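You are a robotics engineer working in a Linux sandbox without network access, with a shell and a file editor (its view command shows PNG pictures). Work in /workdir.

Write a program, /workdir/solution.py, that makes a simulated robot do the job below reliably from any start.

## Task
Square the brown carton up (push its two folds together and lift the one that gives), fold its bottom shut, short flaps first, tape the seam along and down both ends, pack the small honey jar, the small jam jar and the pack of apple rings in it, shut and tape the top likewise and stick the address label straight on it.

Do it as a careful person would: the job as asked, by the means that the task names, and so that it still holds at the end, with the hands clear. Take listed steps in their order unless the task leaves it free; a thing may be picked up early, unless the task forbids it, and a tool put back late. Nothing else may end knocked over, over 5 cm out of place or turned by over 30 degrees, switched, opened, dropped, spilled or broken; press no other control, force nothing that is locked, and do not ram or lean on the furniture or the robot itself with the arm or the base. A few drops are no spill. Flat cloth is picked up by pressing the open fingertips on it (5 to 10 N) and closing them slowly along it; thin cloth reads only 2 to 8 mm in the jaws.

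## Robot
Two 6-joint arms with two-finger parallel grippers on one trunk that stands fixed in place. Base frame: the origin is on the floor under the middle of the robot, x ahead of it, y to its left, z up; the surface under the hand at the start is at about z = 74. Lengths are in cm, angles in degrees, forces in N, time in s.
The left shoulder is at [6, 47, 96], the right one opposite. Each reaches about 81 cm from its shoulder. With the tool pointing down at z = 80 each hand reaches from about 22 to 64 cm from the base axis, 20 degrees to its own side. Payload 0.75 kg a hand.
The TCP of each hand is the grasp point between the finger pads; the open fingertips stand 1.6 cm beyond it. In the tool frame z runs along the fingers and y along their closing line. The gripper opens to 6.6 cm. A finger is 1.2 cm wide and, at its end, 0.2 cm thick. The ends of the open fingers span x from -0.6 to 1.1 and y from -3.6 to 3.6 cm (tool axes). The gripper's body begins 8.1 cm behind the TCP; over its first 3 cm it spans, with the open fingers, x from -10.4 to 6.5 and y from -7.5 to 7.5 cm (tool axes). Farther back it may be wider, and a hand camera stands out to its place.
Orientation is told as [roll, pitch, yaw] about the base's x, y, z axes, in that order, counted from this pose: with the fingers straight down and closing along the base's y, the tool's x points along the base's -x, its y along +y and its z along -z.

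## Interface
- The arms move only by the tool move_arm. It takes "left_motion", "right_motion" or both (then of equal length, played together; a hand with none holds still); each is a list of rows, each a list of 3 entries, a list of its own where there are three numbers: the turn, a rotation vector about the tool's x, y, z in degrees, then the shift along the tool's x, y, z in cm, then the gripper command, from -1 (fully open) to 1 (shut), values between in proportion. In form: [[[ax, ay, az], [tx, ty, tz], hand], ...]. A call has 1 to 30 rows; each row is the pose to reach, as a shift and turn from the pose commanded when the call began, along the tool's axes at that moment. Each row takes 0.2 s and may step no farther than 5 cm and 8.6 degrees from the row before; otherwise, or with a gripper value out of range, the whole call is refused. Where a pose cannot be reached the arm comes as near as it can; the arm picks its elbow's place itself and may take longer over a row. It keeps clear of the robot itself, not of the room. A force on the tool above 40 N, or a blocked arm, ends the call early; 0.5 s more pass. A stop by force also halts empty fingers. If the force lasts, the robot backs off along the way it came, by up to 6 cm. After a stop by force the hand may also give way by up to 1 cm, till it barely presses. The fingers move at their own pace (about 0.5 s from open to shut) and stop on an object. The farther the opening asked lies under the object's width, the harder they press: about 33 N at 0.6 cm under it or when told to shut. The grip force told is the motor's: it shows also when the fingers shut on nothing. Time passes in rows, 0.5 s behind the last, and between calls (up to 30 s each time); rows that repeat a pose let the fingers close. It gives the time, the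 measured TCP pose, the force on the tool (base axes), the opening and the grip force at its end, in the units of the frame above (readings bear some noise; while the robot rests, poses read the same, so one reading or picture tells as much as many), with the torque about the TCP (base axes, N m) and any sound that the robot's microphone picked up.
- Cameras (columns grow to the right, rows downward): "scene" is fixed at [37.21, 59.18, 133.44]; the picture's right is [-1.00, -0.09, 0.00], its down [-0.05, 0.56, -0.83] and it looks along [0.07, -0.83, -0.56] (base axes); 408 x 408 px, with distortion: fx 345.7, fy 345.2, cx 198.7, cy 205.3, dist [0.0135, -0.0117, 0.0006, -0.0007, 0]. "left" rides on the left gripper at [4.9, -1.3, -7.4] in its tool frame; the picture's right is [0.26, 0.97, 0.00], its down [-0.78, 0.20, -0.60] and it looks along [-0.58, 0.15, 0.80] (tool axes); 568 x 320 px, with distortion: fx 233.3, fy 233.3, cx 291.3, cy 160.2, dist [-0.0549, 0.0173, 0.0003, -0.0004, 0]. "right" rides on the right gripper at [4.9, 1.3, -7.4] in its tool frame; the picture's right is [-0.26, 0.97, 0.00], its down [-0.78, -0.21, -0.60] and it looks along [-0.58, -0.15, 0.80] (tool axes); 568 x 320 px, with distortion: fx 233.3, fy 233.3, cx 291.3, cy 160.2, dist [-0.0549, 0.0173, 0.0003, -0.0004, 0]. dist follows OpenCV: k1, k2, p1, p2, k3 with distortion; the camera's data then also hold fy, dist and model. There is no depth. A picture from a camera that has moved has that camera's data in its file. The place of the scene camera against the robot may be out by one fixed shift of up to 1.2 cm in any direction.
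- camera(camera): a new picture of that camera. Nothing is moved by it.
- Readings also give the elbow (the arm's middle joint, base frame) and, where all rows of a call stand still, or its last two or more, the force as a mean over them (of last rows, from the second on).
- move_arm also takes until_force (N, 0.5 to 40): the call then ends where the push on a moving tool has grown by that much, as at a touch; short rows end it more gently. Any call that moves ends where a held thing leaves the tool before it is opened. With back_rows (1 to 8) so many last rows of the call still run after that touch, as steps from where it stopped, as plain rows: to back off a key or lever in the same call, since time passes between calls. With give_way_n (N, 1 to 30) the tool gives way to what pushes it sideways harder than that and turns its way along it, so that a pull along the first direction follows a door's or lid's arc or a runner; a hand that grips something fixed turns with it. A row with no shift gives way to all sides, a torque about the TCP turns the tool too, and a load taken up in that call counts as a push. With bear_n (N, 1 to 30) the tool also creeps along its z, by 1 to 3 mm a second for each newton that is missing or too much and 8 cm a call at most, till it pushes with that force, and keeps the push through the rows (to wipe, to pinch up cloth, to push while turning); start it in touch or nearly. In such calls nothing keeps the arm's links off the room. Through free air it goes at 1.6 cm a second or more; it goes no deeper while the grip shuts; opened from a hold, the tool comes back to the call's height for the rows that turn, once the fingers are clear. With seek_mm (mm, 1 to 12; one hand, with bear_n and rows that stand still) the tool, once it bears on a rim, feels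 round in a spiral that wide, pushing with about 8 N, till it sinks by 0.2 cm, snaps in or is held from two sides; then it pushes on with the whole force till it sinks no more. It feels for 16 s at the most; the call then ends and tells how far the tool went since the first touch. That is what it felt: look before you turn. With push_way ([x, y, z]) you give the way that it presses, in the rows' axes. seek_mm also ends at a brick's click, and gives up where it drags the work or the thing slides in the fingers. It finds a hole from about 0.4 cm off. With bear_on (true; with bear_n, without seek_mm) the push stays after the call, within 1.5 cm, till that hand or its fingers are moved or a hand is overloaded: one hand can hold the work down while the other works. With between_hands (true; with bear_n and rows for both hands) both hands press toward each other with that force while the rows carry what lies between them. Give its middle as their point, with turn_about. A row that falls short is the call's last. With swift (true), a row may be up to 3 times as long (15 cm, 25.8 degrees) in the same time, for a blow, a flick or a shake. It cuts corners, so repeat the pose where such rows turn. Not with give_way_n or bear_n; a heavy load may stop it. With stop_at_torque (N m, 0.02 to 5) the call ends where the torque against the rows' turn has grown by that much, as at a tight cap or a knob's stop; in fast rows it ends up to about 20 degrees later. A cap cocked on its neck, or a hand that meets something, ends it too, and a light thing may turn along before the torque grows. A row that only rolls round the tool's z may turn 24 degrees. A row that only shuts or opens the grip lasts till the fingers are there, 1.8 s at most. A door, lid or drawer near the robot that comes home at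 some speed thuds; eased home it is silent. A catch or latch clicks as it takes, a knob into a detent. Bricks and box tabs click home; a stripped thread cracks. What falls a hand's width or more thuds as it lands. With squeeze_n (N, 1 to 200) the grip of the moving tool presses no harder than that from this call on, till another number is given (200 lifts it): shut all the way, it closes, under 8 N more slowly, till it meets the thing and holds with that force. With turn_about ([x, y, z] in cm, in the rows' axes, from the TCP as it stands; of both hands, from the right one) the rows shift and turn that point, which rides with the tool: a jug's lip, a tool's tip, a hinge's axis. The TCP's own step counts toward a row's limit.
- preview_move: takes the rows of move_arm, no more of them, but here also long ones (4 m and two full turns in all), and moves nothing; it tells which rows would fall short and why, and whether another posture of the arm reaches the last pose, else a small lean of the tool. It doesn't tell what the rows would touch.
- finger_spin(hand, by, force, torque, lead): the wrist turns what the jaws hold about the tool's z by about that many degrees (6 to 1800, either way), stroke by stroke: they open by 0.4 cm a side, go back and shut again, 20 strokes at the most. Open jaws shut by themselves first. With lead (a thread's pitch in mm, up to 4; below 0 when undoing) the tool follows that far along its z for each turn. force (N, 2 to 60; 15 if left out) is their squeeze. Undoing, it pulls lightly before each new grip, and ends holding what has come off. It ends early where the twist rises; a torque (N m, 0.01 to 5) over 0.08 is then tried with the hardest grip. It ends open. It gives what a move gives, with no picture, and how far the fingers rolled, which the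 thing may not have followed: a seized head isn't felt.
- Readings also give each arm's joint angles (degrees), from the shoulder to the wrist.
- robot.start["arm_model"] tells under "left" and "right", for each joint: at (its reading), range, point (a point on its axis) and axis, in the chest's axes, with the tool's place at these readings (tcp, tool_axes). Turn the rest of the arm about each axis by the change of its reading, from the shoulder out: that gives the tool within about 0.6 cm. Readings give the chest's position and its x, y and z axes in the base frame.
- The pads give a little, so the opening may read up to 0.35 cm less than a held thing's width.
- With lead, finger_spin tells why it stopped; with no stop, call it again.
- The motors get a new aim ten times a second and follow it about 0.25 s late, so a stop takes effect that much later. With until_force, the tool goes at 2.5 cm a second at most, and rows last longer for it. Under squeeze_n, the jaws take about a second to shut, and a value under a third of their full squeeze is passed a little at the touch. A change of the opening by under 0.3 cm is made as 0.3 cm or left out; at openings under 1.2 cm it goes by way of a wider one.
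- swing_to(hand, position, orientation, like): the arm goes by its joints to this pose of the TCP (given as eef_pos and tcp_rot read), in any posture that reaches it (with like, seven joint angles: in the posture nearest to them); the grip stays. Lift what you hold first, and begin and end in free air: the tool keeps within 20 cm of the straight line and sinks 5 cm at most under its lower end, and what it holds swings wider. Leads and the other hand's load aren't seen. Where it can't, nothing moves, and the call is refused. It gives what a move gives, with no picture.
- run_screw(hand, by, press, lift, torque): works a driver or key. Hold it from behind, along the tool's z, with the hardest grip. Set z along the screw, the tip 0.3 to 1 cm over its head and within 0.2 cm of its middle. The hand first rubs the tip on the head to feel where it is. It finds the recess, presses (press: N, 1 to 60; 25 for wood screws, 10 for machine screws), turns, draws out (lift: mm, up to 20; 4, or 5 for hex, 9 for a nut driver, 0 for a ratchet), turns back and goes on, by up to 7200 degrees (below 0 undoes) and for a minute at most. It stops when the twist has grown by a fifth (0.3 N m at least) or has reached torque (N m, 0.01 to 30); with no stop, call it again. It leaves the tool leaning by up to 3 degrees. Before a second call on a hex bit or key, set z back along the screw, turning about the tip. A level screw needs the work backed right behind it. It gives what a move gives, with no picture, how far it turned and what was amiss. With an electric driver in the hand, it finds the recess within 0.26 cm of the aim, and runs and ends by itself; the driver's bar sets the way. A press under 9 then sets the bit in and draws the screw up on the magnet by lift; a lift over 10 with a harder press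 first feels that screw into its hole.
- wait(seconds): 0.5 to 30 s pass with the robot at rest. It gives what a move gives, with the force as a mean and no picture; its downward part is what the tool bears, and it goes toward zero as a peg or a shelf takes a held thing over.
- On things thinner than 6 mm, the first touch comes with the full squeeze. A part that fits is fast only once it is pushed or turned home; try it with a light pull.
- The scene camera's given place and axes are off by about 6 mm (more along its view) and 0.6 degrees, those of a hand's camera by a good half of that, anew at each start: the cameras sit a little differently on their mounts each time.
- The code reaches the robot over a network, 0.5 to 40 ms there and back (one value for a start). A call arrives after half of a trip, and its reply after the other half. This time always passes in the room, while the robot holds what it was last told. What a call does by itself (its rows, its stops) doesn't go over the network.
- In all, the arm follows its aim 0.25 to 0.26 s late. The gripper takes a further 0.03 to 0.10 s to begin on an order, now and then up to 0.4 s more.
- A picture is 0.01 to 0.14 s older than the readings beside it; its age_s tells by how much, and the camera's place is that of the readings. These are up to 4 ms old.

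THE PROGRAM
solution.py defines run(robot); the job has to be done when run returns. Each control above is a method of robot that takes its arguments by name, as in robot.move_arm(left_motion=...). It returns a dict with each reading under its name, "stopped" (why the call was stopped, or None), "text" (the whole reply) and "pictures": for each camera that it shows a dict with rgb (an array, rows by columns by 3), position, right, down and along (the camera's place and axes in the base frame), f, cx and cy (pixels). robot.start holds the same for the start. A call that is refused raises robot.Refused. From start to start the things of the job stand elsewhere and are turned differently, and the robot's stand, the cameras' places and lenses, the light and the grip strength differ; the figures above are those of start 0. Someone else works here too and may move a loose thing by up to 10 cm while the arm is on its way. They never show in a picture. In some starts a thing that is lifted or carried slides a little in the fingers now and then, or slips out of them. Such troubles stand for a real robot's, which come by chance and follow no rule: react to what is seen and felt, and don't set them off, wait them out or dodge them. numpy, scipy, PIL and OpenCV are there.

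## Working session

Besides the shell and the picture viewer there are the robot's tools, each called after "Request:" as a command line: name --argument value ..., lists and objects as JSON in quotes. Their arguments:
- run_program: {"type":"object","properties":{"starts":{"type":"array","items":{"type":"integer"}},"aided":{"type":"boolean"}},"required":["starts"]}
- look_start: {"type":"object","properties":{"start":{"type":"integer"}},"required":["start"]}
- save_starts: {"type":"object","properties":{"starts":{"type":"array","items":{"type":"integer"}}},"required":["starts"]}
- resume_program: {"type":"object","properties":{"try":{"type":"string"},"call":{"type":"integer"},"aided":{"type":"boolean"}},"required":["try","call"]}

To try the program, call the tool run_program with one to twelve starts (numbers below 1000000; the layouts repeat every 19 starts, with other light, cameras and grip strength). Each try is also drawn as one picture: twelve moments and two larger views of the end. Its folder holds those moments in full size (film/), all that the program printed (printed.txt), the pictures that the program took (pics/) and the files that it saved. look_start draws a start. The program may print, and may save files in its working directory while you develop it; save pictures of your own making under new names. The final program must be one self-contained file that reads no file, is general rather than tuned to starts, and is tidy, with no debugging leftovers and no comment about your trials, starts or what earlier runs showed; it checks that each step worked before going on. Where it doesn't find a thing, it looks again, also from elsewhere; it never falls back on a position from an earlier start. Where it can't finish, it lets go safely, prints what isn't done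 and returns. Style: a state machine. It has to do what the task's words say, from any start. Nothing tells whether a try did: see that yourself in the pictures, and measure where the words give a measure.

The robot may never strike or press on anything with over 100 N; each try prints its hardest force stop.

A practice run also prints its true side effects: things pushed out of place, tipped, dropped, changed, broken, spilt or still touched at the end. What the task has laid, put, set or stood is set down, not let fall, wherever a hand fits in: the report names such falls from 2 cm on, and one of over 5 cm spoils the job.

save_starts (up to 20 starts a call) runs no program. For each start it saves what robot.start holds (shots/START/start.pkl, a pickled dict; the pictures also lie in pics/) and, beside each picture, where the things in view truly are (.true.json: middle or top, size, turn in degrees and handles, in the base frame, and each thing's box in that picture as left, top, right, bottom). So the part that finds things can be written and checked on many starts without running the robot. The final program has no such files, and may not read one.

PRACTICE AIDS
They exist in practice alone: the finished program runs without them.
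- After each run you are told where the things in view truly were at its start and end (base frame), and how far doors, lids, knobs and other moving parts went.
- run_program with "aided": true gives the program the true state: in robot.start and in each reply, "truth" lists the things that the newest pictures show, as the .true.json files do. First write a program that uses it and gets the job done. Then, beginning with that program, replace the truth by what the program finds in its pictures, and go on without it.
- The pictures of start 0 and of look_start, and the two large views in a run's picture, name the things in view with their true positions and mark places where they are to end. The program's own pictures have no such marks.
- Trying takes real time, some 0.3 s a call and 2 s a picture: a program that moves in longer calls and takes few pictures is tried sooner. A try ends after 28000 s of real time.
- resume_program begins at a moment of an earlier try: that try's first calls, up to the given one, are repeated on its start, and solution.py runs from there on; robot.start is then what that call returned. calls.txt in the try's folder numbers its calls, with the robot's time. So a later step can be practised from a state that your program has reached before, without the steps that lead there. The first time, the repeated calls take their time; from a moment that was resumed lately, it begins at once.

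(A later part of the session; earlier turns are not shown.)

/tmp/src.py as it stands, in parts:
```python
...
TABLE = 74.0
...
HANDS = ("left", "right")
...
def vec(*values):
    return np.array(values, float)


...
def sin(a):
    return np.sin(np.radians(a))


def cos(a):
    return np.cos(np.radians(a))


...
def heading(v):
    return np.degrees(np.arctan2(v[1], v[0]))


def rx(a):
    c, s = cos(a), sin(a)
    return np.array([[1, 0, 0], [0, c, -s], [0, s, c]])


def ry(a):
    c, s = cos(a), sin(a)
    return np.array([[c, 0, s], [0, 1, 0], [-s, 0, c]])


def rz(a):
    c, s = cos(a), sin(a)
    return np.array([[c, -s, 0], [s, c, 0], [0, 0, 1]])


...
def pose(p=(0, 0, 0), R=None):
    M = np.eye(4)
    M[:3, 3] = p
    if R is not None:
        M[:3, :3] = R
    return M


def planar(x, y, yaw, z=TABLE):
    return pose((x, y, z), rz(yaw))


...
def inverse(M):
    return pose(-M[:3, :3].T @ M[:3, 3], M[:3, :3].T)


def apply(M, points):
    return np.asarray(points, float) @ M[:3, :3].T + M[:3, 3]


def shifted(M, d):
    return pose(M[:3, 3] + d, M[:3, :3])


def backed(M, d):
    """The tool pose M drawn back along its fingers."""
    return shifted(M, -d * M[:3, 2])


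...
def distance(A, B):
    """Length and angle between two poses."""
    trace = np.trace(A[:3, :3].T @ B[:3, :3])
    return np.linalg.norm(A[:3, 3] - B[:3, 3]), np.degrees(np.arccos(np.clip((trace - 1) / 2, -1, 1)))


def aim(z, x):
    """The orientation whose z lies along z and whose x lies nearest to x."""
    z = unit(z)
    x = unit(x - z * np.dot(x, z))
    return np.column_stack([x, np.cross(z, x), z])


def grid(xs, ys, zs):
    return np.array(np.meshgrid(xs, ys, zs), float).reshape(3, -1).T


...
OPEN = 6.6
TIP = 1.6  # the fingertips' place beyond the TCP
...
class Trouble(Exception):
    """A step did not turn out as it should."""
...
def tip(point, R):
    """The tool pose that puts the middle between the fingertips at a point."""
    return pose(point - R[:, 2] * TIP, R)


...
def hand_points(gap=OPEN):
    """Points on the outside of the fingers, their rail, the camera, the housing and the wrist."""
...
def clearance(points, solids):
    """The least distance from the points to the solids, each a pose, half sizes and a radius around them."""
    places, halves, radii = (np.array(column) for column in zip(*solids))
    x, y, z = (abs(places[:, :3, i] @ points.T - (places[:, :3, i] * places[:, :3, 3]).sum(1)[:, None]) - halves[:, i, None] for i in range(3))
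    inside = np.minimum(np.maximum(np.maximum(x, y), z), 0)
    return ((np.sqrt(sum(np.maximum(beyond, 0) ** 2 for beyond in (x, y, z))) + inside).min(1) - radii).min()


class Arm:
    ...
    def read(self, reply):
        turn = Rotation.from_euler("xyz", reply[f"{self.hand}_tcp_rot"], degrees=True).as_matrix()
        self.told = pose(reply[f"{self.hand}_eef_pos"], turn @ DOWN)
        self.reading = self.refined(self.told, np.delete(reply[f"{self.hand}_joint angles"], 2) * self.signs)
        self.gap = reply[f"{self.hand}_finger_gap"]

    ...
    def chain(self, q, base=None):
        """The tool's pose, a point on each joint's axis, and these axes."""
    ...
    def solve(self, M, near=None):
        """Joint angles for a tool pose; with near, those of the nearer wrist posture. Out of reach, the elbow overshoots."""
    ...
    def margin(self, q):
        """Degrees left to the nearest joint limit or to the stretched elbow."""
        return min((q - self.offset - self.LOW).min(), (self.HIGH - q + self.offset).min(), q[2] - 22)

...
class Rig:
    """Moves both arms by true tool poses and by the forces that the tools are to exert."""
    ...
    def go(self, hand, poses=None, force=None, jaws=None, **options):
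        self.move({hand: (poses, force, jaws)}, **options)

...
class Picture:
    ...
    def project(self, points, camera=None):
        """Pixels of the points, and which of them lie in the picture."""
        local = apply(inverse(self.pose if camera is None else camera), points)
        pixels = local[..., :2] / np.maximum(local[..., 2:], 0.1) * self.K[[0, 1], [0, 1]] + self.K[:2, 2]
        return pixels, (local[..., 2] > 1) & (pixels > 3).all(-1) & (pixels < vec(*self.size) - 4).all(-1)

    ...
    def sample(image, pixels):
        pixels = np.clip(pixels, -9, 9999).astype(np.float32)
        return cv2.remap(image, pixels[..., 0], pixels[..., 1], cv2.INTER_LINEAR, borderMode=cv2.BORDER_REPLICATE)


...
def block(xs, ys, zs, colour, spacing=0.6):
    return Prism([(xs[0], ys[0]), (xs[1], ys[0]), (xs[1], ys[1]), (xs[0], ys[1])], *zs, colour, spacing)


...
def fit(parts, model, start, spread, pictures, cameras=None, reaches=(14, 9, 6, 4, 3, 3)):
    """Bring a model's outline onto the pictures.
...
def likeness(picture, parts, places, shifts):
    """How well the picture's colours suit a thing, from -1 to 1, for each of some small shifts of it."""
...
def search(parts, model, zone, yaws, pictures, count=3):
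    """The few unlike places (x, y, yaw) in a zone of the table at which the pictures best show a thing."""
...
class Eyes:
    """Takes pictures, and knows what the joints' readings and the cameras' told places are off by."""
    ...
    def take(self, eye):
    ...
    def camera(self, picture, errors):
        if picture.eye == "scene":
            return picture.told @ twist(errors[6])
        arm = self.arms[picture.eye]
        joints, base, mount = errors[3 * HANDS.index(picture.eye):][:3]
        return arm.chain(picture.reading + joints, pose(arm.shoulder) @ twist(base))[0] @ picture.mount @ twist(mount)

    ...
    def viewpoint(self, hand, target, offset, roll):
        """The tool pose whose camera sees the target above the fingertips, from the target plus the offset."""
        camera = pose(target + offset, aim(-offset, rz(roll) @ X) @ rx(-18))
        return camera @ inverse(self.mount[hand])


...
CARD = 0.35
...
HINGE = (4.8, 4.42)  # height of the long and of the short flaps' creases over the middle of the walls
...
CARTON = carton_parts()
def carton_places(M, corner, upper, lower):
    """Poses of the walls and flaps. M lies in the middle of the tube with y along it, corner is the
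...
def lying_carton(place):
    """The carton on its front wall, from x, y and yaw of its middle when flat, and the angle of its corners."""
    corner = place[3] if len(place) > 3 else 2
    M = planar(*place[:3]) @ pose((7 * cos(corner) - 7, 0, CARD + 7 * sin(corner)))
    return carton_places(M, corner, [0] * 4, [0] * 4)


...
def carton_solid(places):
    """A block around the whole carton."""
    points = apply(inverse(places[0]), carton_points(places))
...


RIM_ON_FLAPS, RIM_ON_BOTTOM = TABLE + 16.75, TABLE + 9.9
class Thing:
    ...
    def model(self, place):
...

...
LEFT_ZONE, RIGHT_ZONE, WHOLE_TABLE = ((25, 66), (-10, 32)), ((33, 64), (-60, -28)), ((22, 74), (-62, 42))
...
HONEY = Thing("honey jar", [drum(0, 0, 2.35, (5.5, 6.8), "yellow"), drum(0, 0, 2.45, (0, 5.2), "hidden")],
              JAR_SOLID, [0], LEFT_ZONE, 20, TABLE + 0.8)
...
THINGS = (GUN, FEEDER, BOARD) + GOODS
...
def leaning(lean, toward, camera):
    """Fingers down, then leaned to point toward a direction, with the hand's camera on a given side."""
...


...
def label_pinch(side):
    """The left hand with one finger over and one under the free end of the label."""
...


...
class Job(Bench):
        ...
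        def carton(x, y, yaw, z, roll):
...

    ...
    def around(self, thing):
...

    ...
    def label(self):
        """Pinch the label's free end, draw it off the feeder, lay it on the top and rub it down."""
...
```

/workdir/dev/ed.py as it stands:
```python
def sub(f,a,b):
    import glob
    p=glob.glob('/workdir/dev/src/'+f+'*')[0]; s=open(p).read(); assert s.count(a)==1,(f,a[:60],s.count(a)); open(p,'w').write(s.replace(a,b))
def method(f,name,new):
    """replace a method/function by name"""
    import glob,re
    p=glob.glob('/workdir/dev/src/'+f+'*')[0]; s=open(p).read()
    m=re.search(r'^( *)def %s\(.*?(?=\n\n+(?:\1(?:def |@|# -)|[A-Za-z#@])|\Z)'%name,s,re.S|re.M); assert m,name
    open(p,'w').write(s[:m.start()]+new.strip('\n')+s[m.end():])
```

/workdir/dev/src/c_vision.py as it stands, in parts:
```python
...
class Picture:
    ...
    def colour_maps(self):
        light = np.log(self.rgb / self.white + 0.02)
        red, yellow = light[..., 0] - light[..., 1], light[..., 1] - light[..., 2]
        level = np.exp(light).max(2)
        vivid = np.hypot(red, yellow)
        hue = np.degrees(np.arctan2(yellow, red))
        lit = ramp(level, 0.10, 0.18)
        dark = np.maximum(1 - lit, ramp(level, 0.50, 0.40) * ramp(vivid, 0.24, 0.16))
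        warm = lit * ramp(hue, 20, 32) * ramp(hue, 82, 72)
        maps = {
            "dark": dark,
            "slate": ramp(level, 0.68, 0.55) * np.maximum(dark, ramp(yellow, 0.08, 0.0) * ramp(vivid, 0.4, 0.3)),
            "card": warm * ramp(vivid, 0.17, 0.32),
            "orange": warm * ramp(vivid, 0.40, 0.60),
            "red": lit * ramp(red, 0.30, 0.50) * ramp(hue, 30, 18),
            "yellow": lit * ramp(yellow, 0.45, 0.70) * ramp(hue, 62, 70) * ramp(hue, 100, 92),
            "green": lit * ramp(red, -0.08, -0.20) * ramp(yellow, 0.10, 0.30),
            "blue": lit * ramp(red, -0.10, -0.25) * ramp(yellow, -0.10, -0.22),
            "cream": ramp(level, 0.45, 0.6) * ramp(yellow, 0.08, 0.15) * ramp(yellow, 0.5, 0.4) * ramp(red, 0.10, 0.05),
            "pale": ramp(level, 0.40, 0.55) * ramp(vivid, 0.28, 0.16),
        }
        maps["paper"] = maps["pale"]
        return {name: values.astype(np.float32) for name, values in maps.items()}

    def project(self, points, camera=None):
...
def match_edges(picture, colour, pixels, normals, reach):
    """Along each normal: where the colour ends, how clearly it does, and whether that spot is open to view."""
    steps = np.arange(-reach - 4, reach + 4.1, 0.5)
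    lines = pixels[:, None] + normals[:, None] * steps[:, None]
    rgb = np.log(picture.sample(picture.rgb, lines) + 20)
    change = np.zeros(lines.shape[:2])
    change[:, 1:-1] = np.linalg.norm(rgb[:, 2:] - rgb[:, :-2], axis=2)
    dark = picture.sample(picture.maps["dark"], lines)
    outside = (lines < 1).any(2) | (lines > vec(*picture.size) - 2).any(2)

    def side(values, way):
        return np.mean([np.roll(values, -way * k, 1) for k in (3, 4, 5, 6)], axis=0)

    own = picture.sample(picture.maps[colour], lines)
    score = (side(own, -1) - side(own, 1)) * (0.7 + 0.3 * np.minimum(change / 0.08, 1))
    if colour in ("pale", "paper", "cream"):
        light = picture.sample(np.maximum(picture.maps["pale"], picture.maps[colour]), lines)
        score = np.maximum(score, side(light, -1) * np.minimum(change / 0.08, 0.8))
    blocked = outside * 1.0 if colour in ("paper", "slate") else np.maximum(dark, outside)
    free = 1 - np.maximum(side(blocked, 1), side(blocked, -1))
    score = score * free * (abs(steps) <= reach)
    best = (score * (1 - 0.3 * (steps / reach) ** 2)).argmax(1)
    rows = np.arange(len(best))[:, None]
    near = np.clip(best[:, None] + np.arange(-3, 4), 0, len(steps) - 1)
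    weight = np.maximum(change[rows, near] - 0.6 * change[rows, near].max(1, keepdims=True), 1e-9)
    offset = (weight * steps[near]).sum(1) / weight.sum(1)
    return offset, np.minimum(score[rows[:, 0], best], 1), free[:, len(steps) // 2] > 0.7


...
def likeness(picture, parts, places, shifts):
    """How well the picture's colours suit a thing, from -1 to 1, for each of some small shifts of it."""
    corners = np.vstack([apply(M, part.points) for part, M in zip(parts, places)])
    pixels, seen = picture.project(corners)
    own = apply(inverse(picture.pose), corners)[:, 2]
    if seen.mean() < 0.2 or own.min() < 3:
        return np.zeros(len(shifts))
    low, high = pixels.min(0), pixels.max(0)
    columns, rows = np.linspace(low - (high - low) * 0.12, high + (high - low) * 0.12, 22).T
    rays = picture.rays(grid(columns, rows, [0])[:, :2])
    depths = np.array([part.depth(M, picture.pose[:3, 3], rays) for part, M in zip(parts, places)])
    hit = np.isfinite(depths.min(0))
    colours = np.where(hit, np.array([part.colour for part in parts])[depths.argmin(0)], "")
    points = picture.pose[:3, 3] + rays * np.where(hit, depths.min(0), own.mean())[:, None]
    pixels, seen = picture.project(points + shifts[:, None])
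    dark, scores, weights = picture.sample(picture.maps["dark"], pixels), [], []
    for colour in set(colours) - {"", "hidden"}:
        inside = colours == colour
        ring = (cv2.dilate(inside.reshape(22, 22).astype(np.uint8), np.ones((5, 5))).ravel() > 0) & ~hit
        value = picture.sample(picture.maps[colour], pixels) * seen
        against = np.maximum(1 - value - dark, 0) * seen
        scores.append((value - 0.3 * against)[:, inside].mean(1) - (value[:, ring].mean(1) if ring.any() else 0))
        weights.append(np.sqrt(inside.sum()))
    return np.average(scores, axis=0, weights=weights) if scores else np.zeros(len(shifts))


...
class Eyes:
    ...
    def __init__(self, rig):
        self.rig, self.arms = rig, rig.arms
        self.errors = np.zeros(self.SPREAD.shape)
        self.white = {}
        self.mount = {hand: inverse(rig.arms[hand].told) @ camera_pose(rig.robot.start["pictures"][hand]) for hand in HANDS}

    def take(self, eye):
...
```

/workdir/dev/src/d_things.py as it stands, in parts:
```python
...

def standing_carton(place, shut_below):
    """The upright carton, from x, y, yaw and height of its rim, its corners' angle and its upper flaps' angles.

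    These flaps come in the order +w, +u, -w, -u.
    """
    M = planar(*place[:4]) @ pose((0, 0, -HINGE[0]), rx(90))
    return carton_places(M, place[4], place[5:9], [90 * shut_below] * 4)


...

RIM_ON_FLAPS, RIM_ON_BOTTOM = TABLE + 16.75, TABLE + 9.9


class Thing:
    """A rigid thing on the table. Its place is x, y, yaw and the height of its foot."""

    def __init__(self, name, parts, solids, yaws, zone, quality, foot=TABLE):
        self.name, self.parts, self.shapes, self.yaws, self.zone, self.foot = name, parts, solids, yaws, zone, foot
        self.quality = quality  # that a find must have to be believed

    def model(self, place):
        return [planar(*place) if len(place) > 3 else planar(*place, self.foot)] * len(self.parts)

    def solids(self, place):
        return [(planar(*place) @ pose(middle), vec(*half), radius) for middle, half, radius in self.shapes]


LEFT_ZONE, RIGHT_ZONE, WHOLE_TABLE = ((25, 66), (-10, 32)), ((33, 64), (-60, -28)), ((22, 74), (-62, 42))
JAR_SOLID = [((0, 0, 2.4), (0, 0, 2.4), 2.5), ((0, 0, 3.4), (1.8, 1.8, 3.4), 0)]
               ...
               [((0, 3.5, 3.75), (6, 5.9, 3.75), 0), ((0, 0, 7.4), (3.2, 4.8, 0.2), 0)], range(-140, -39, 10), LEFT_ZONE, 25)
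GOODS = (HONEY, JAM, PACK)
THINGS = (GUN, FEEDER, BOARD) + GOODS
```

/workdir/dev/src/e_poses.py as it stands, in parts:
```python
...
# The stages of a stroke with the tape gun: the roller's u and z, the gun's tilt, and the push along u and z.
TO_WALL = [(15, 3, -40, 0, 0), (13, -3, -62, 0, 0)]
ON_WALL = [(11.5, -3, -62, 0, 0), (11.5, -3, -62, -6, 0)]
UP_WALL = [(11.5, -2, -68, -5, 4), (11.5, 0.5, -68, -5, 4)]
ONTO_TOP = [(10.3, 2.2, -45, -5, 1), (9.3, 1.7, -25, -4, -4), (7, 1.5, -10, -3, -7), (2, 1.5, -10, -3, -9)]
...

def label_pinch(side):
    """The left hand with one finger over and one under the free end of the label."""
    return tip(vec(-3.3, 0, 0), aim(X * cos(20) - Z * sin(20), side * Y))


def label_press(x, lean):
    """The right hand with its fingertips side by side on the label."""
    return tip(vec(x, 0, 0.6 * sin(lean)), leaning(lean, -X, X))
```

View /workdir/view/a.png

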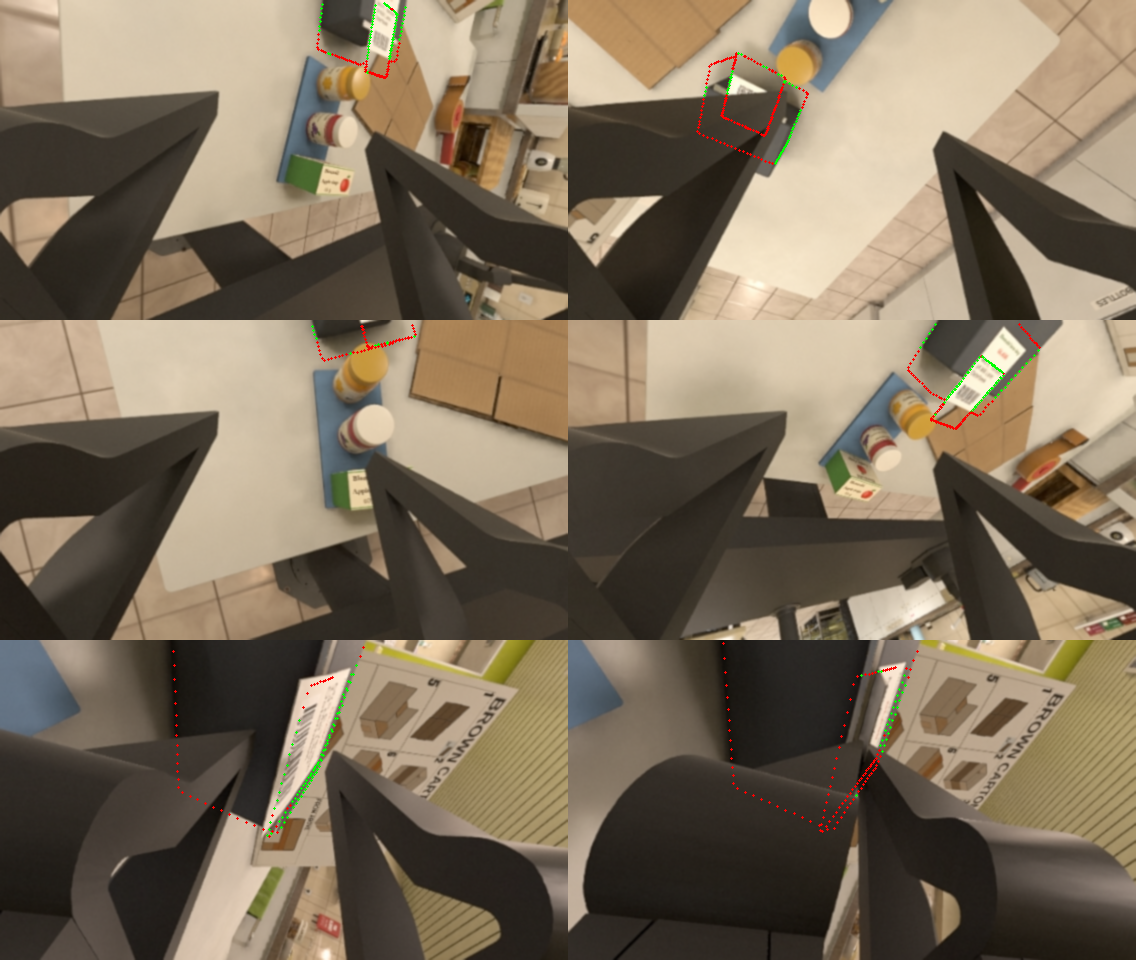

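```bash
cd /workdir; cp -r dev/src dev/src_065; cat > /tmp/e.py <<'E'
exec(open('/workdir/dev/ed.py').read())
# --- vision: small maps
sub('c','''        return {name: values.astype(np.float32) for name, values in maps.items()}
''','''        return {name: (values * 255).astype(np.uint8) for name, values in maps.items()}

    def share(self, colour, pixels):
        """How much the picture has of a colour at some pixels, from 0 to 1."""
        return self.sample(self.maps[colour], pixels) / 255
''')
sub('c','dark = picture.sample(picture.maps["dark"], lines)','dark = picture.share("dark", lines)')
sub('c','own = picture.sample(picture.maps[colour], lines)','own = picture.share(colour, lines)')
sub('c','light = picture.sample(np.maximum(picture.maps["pale"], picture.maps[colour]), lines)','light = np.maximum(picture.share("pale", lines), own)')
sub('c','picture.sample(picture.maps["dark"], pixels), [], []','picture.share("dark", pixels), [], []')
sub('c','picture.sample(picture.maps[colour], pixels) * seen','picture.share(colour, pixels) * seen')
# --- things
sub('d','''def standing_carton(place, shut_below):
    """The upright carton, from x, y, yaw and height of its rim, its corners' angle and its upper flaps' angles.

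    These flaps come in the order +w, +u, -w, -u.
    """
    M = planar(*place[:4]) @ pose((0, 0, -HINGE[0]), rx(90))
    return carton_places(M, place[4], place[5:9], [90 * shut_below] * 4)
''','''RIM_ON_FLAPS, RIM_ON_BOTTOM = TABLE + 16.75, TABLE + 9.9
FAR_LONG, FAR_SHORT, NEAR_LONG, NEAR_SHORT = 5, 6, 7, 8  # the upper flaps at +w, +u, -w and -u
LONGS, SHORTS = [FAR_LONG, NEAR_LONG], [FAR_SHORT, NEAR_SHORT]


def on_bottom(place):
    return len(place) > 4 and place[3] < RIM_ON_BOTTOM + 3


def standing_carton(place):
    """The upright carton, from x, y, yaw and height of its rim, its corners' angle and its upper flaps' angles."""
    M = planar(*place[:4]) @ pose((0, 0, -HINGE[0]), rx(90))
    return carton_places(M, place[4], place[5:], [90 * on_bottom(place)] * 4)


def carton_model(place):
    return standing_carton(place) if len(place) > 4 else lying_carton(place)
''')
sub('d','''RIM_ON_FLAPS, RIM_ON_BOTTOM = TABLE + 16.75, TABLE + 9.9


class Thing''','class Thing')
sub('d','''GOODS = (HONEY''','''LABEL = [block((-4.8, 4.8), (-3.2, 3.2), (0, 0.05), "paper", 0.4)]
GOODS = (HONEY''')
sub('e','''TO_WALL = [(15, 3, -40, 0, 0), (13, -3, -62, 0, 0)]
ON_WALL = [(11.5, -3, -62, 0, 0), (11.5, -3, -62, -6, 0)]
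UP_WALL = [(11.5, -2, -68, -5, 4),''','''TO_WALL = [(15, 3, -40, 0, 0), (13, -2.1, -62, 0, 0)]
ON_WALL = [(11.5, -2.1, -62, 0, 0), (11.5, -2.1, -62, -6, 0)]
UP_WALL = [(11.5, -1.5, -68, -5, 4),''')
sub('e','''def label_pinch(side):
    """The left hand with one finger over and one under the free end of the label."""
    return tip(vec(-3.3, 0, 0), aim(X * cos(20) - Z * sin(20), side * Y))


def label_press(x, lean):
    """The right hand with its fingertips side by side on the label."""
    return tip(vec(x, 0, 0.6 * sin(lean)), leaning(lean, -X, X))''','''LABEL_PINCH = tip(vec(-3.3, 0, 0), aim(X * cos(20) - Z * sin(20), Y))  # one finger over and one under the free end


def label_press(x, height=0.0):
    """The right hand with its fingertips side by side on the label."""
    return tip(vec(x, 0, height + 0.1), leaning(10, -X, X))''')
sub('e','''ends to its far end


LABEL_P''','''ends to its far end
LABEL_P''') if 0 else None
sub('e','far end\n\n\nLABEL_PINCH','far end\nLABEL_PINCH')
E
python3 /tmp/e.py
cat > dev/src/f_bench.py <<'E'
# ---------------------------------------------------------------- getting about and finding things

TABLE_TOP = (pose((40, 0, TABLE - 10)), vec(60, 100, 10), 0)
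FURNITURE = [(pose((-10, 0, 60)), vec(25, 70, 23.5), 0),  # the robot's base
             (pose((70, -12, TABLE), ry(22)) @ pose((10, 0, 15)), vec(10, 36, 20), 0)]  # the placard behind the work
WORK_ZONE = vec(40, -16, 82)

Hold = collections.namedtuple("Hold", "what pose low high")  # what a hand holds, where it took it, and its width


def supported(support, least=25, share=0.55):
    """Whether enough of an outline was found where the model puts it."""
    found, open_view = np.sum(support, axis=0)
    return found >= least and found >= share * open_view


def merit(result):
    """The samples of its outline that a fit has found, less those that it has missed."""
    found, open_view = np.sum(result[2], axis=0)
    return 2 * found - open_view


class Bench:
    """The robot together with what it knows of the things on the table."""

    def __init__(self, robot):
        self.rig = Rig(robot)
        self.arms = self.rig.arms
        self.eyes = Eyes(self.rig)
        self.perches = {}
        self.places = {}  # of the things, by name
        self.carton = None  # the carton's place as the last step should have left it,
        self.before = None  # and as it was last seen
        self.pictures = []  # in which it was last seen
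        self.holds = {}  # by hand

    @property
    def lying(self):
        return len(self.carton) == 4

    @property
    def frame(self):
        """Of the lying carton the middle as it lay flat, of the standing one the middle of its rim."""
        return planar(*self.carton[:3 if self.lying else 4])

    # ------------------------------------------------------------ room to move

    def solids(self, without=()):
        return FURNITURE + [solid for thing in THINGS if thing.name in self.places and thing not in without
                            for solid in thing.solids(self.places[thing.name])]

    def carton_solids(self):
        return [] if self.carton is None else [carton_solid(carton_model(self.carton))]

    def room(self, hand, poses, solids, gap=OPEN):
        """The least room that a hand has at some poses; six degrees of reach count as a centimetre."""
        slack = min(self.arms[hand].slack(M) for M in poses) / 6
        return slack if slack < -1 else min(slack, clearance(np.vstack([apply(M, hand_points(gap)) for M in poses]), solids))

    def travel(self, hand, way):
        other = self.arms[HANDS[hand == "left"]]
        M, joints, _ = other.chain(other.q)
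        fore = pose((joints[2] + joints[3]) / 2, aim(joints[3] - joints[2], Z + X))
        body = [(M @ pose((-3, 0, -14)), vec(10, 7.5, 6.5), 1), (M @ pose((0, 0, -3)), vec(2, 4, 4.6), 1), (fore, vec(0, 0, 15), 5)]
        self.rig.travel(hand, way, [TABLE_TOP] + self.solids() + self.carton_solids() + body)

    def open_air(self, hand, M, floor=93):
        """Whether a pose is easy to take and well above everything on the table."""
        arm = self.arms[hand]
        q, points = arm.solve(M), apply(M, hand_points())
        return arm.margin(q) > 8 and q[4] > 20 and points[:, 2].min() > floor and 16 < points[:, 0].min() and points[:, 0].max() < 60

    def choose_perches(self, scene):
        """For each idle hand a pose from which it sees the work without hiding it from the scene camera."""
        zone = cv2.convexHull(scene.project(grid([26, 56], [-38, 0], [TABLE, 91]))[0].astype(np.float32))
        for hand, ys in (("left", (36, 44, 52)), ("right", (-28, -34))):
            arm, options = self.arms[hand], []
            for offset in grid([-20, -10, 0, 10], ys, [22, 30, 38, 46]):
                for roll in heading(offset) + vec(40, 90, 140):
                    M = self.eyes.viewpoint(hand, WORK_ZONE, offset, roll)
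                    if self.open_air(hand, M, 98):
                        q = arm.solve(M)
                        pixels = scene.project(np.vstack([arm.body(q), np.linspace(arm.shoulder, arm.chain(q)[1][2], 12)]))[0]
                        inside = vec(*(cv2.pointPolygonTest(zone, (float(u), float(v)), True) for u, v in pixels))
                        options.append((np.maximum(inside + 12, 0).mean() + np.linalg.norm(offset) / 20 + abs(q[[3, 5]]).sum() / 300, M))
            self.perches[hand] = min(options, key=lambda option: option[0])[1]

    def perched(self, hand):
        return np.all(vec(*distance(self.arms[hand].tool, self.perches[hand])) < (5, 12))

    def park(self, *hands):
        for hand in hands:
            if not self.perched(hand):
                self.travel(hand, [self.perches[hand]])
            if self.arms[hand].jaws != OPEN:
                self.rig.go(hand, jaws=OPEN, hold=1, squeeze_n=200)

    def withdraw(self, hand):
        """Draw an empty hand back and up from whatever it touches."""
        M = self.arms[hand].tool
        if apply(M, hand_points())[:, 2].min() < 96:
            self.rig.go(hand, [M, shifted(backed(M, 2), Z), shifted(backed(M, 5), 8 * Z)], 0, step=1.5)

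    # ------------------------------------------------------------ holding

    def miss(self, hand):
        """Where a hand's fingertips are, from where they were sent."""
        arm = self.arms[hand]
        return apply(arm.tool, Z * TIP) - apply(arm.goal, Z * TIP)

    def grip(self, hand, what, squeeze, low, high):
        """Shut a hand on something whose width lies between low and high."""
        self.holds[hand] = Hold(what, self.arms[hand].goal, low, high)
        self.rig.go(hand, jaws=0, hold=6, squeeze_n=squeeze)
        self.check_grip(hand)

    def holding(self, hand):
        return hand in self.holds and self.holds[hand].low <= self.arms[hand].gap <= self.holds[hand].high

    def check_grip(self, hand):
        if not self.holding(hand):
            raise Trouble(f"the {hand} hand, open by {self.arms[hand].gap} cm, does not hold the {self.holds[hand].what}")

    def release(self, hand, jaws):
        del self.holds[hand]
        self.rig.go(hand, jaws=min(jaws, OPEN), hold=3, squeeze_n=200)

    # ------------------------------------------------------------ looking

    def look(self):
        """Pictures from the scene camera and from each hand that rests on its perch."""
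        return [self.eyes.take(eye) for eye in ["scene"] + [hand for hand in HANDS if self.perched(hand)]]

    def views(self, hand, target, count, reach=(34, 44)):
        """Pictures of a target from postures that differ as much as they can."""
        arm, options = self.arms[hand], []
        floor = 93 if self.carton is None or self.lying and self.carton[3] < 20 else 102
        for _ in range(900):
            offset = rz(self.eyes.chance.uniform(0, 360)) @ ry(self.eyes.chance.uniform(0, 45)) @ Z * self.eyes.chance.uniform(*reach)
            M = self.eyes.viewpoint(hand, target, offset, self.eyes.chance.uniform(0, 360))
            if self.open_air(hand, M, floor):
                options.append((M, arm.solve(M) * (2, 1, 1, 1, 1.5, 0.4)))
        chosen = options[:1]
        while 0 < len(chosen) < count:
            chosen.append(max(options, key=lambda option: min(np.linalg.norm(option[1] - q) for _, q in chosen)))
        pictures = []
        for M, _ in sorted(chosen, key=lambda option: option[1][5]):
            self.travel(hand, [M])
            pictures.append(self.eyes.take(hand))
        return pictures

    def find_flat(self, pictures):
        """The place of the flat carton, or None."""
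        place, _, support = max((fit(CARTON, lying_carton, place, (3, 3, 8), pictures, reaches=(22, 14, 9, 6, 4, 3))
                                 for place in search(CARTON, lying_carton, ((30, 66), (-40, 10)), range(-150, -29, 10), pictures)), key=merit)
        return place if supported(support, 50) else None

    def fit_carton(self, guess):
        if len(guess) == 4:
            return fit(CARTON, lying_carton, guess, (2, 2, 5, 10), self.pictures)
        guess = np.r_[guess[:3], RIM_ON_BOTTOM if on_bottom(guess) else RIM_ON_FLAPS, guess[4:]]
        return fit(CARTON, standing_carton, guess, (2, 2, 5, 0.15, 3, 10, 10, 10, 10), self.pictures)

    def find_carton(self):
        """Renew the carton's place: it is as the last step should have left it, or as before, or somewhere around."""
        self.pictures = self.look()
        guesses = [self.carton] + ([] if np.array_equal(self.carton, self.before) else [self.before])
        best = max(map(self.fit_carton, guesses), key=merit)
        if not supported(best[2], share=0.7):
            guesses += [np.r_[guess[:3], corner] for guess in guesses[:1] if len(guess) == 4 for corner in (2, 25, 50, 90) if abs(corner - guess[3]) > 12]
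            starts = [np.r_[start, guess[3:]] for guess in guesses
                      for start in search(CARTON, lambda place: carton_model(np.r_[place, guess[3:]]), [(middle - 15, middle + 15) for middle in guess[:2]],
                                          guess[2] + np.arange(-45, 46, 15), self.pictures, 2)]
            best = max(best, *map(self.fit_carton, starts), key=merit)
        if not supported(best[2]):
            raise Trouble("the carton is not found")
        self.carton, self.before = best[0], best[0].copy()

    def unhidden(self, pictures, place):
        """Those pictures in which the carton does not stand in the way to a place."""
        target = vec(*place[:2], TABLE + 5)
        return [picture for picture in pictures
                if not self.carton_solids() or clearance(np.linspace(target, picture.pose[:3, 3], 40), self.carton_solids()) > 1.5]

    def refine(self, thing, place, pictures, spread=(1.5, 1.5, 10, 0.4), reaches=(9, 6, 4, 3, 3)):
        """The thing's place near the given one, how well the pictures show it there, and their support."""
        pictures = self.unhidden(pictures, place) or pictures
        place, _, support = fit(thing.parts, thing.model, place, spread, pictures, reaches=reaches)
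        alike = np.mean([likeness(picture, thing.parts, thing.model(place), np.zeros((1, 3))) for picture in pictures])
        return place, max(alike, 0) * support[:, 0].sum(), support

    def spot(self, thing, zone, pictures):
        """The place in a zone at which the pictures best show a thing, and how well they do."""
        def best(starts):
            return max((self.refine(thing, np.r_[start, thing.foot], pictures) for start in starts), key=lambda option: option[1])

        place = best(search(thing.parts, thing.model, zone, thing.yaws, pictures))[0]
        return best(place[:3] + rz(place[2]) @ shift for shift in (0 * X, 2.5 * X, -2.5 * X, 2.5 * Y, -2.5 * Y))[:2]

    def find_things(self, things, hand):
        """Look for things where they were last or where such things stand, then all over the table."""
        missing = list(things)
        for attempt in range(3):
            known = [self.places[thing.name][:2] for thing in missing if thing.name in self.places]
            target = np.mean(known or np.transpose(missing[0].zone), axis=0)
            pictures = [self.eyes.take("scene")] + self.views(hand, vec(*target, 78), 4, (32 + 4 * attempt, 40 + 4 * attempt))
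            for thing in list(missing):
                zone = [(middle - 15, middle + 15) for middle in self.places[thing.name][:2]] if thing.name in self.places else thing.zone
                place, quality = self.spot(thing, WHOLE_TABLE if attempt == 2 else zone, pictures)
                if quality > thing.quality:
                    self.places[thing.name] = place
                    missing.remove(thing)
            self.park(hand)
            if not missing:
                return
        raise Trouble("not found: " + ", ".join(thing.name for thing in missing))

    def close_look(self, thing, hand):
        """Renew a thing's place from the hand that hovers over it. Returns by how much that moves it."""
        before = self.places[thing.name]
        pictures = [self.eyes.take("scene"), self.eyes.take(hand)]
        place, _, support = self.refine(thing, before, pictures, (1, 1, 5, 0.1), (14, 9, 6, 4, 3))
        if not supported(support[-1:], 12):
            self.find_things([thing], hand)
            raise Trouble(f"the {thing.name} had to be looked for anew")
        self.places[thing.name] = place
        return planar(*place) @ inverse(planar(*before))

    def tape_seen(self):
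        """For spots along the tape's track, from the near wall over the top to the far wall: whether they differ from the card beside them."""
        track = np.r_[-13.3, -11.6, np.linspace(-9, 9, 10), 11.6, 13.3]
        u = np.clip(track, -10.35, 10.35)
        spots = np.stack(np.broadcast_arrays(u[:, None], vec(-4.2, -1, 1, 4.2), (CARD + abs(u) - abs(track))[:, None]), -1)
        normals = np.where((abs(track) > 10.35)[:, None], np.sign(u)[:, None] * X, Z)
        contrast = np.zeros(len(track))
        for picture in self.pictures:
            pixels, seen = picture.project(apply(self.frame, spots))
            rays = apply(inverse(self.frame), picture.pose[:3, 3]) - spots[:, 0]
            facing = (rays * normals).sum(1) > 0.12 * np.linalg.norm(rays, axis=1)
            light = np.log(picture.sample(picture.rgb, pixels) + 5)
            light -= light.mean(2, keepdims=True)
            differences = np.linalg.norm(light[:, [1, 2]] - light[:, [0, 3]], axis=2).min(1)
            contrast = np.maximum(contrast, differences * (facing & seen.all(1) & (picture.share("dark", pixels).max(1) < 0.5)))
        return contrast
E
python3 - <<'E'
exec(open('/workdir/dev/ed.py').read())
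sub('c','''        self.white = {}
''','''        self.white = {}
        self.chance = np.random.default_rng(0)
''')
E
```

```text
(no output)
```

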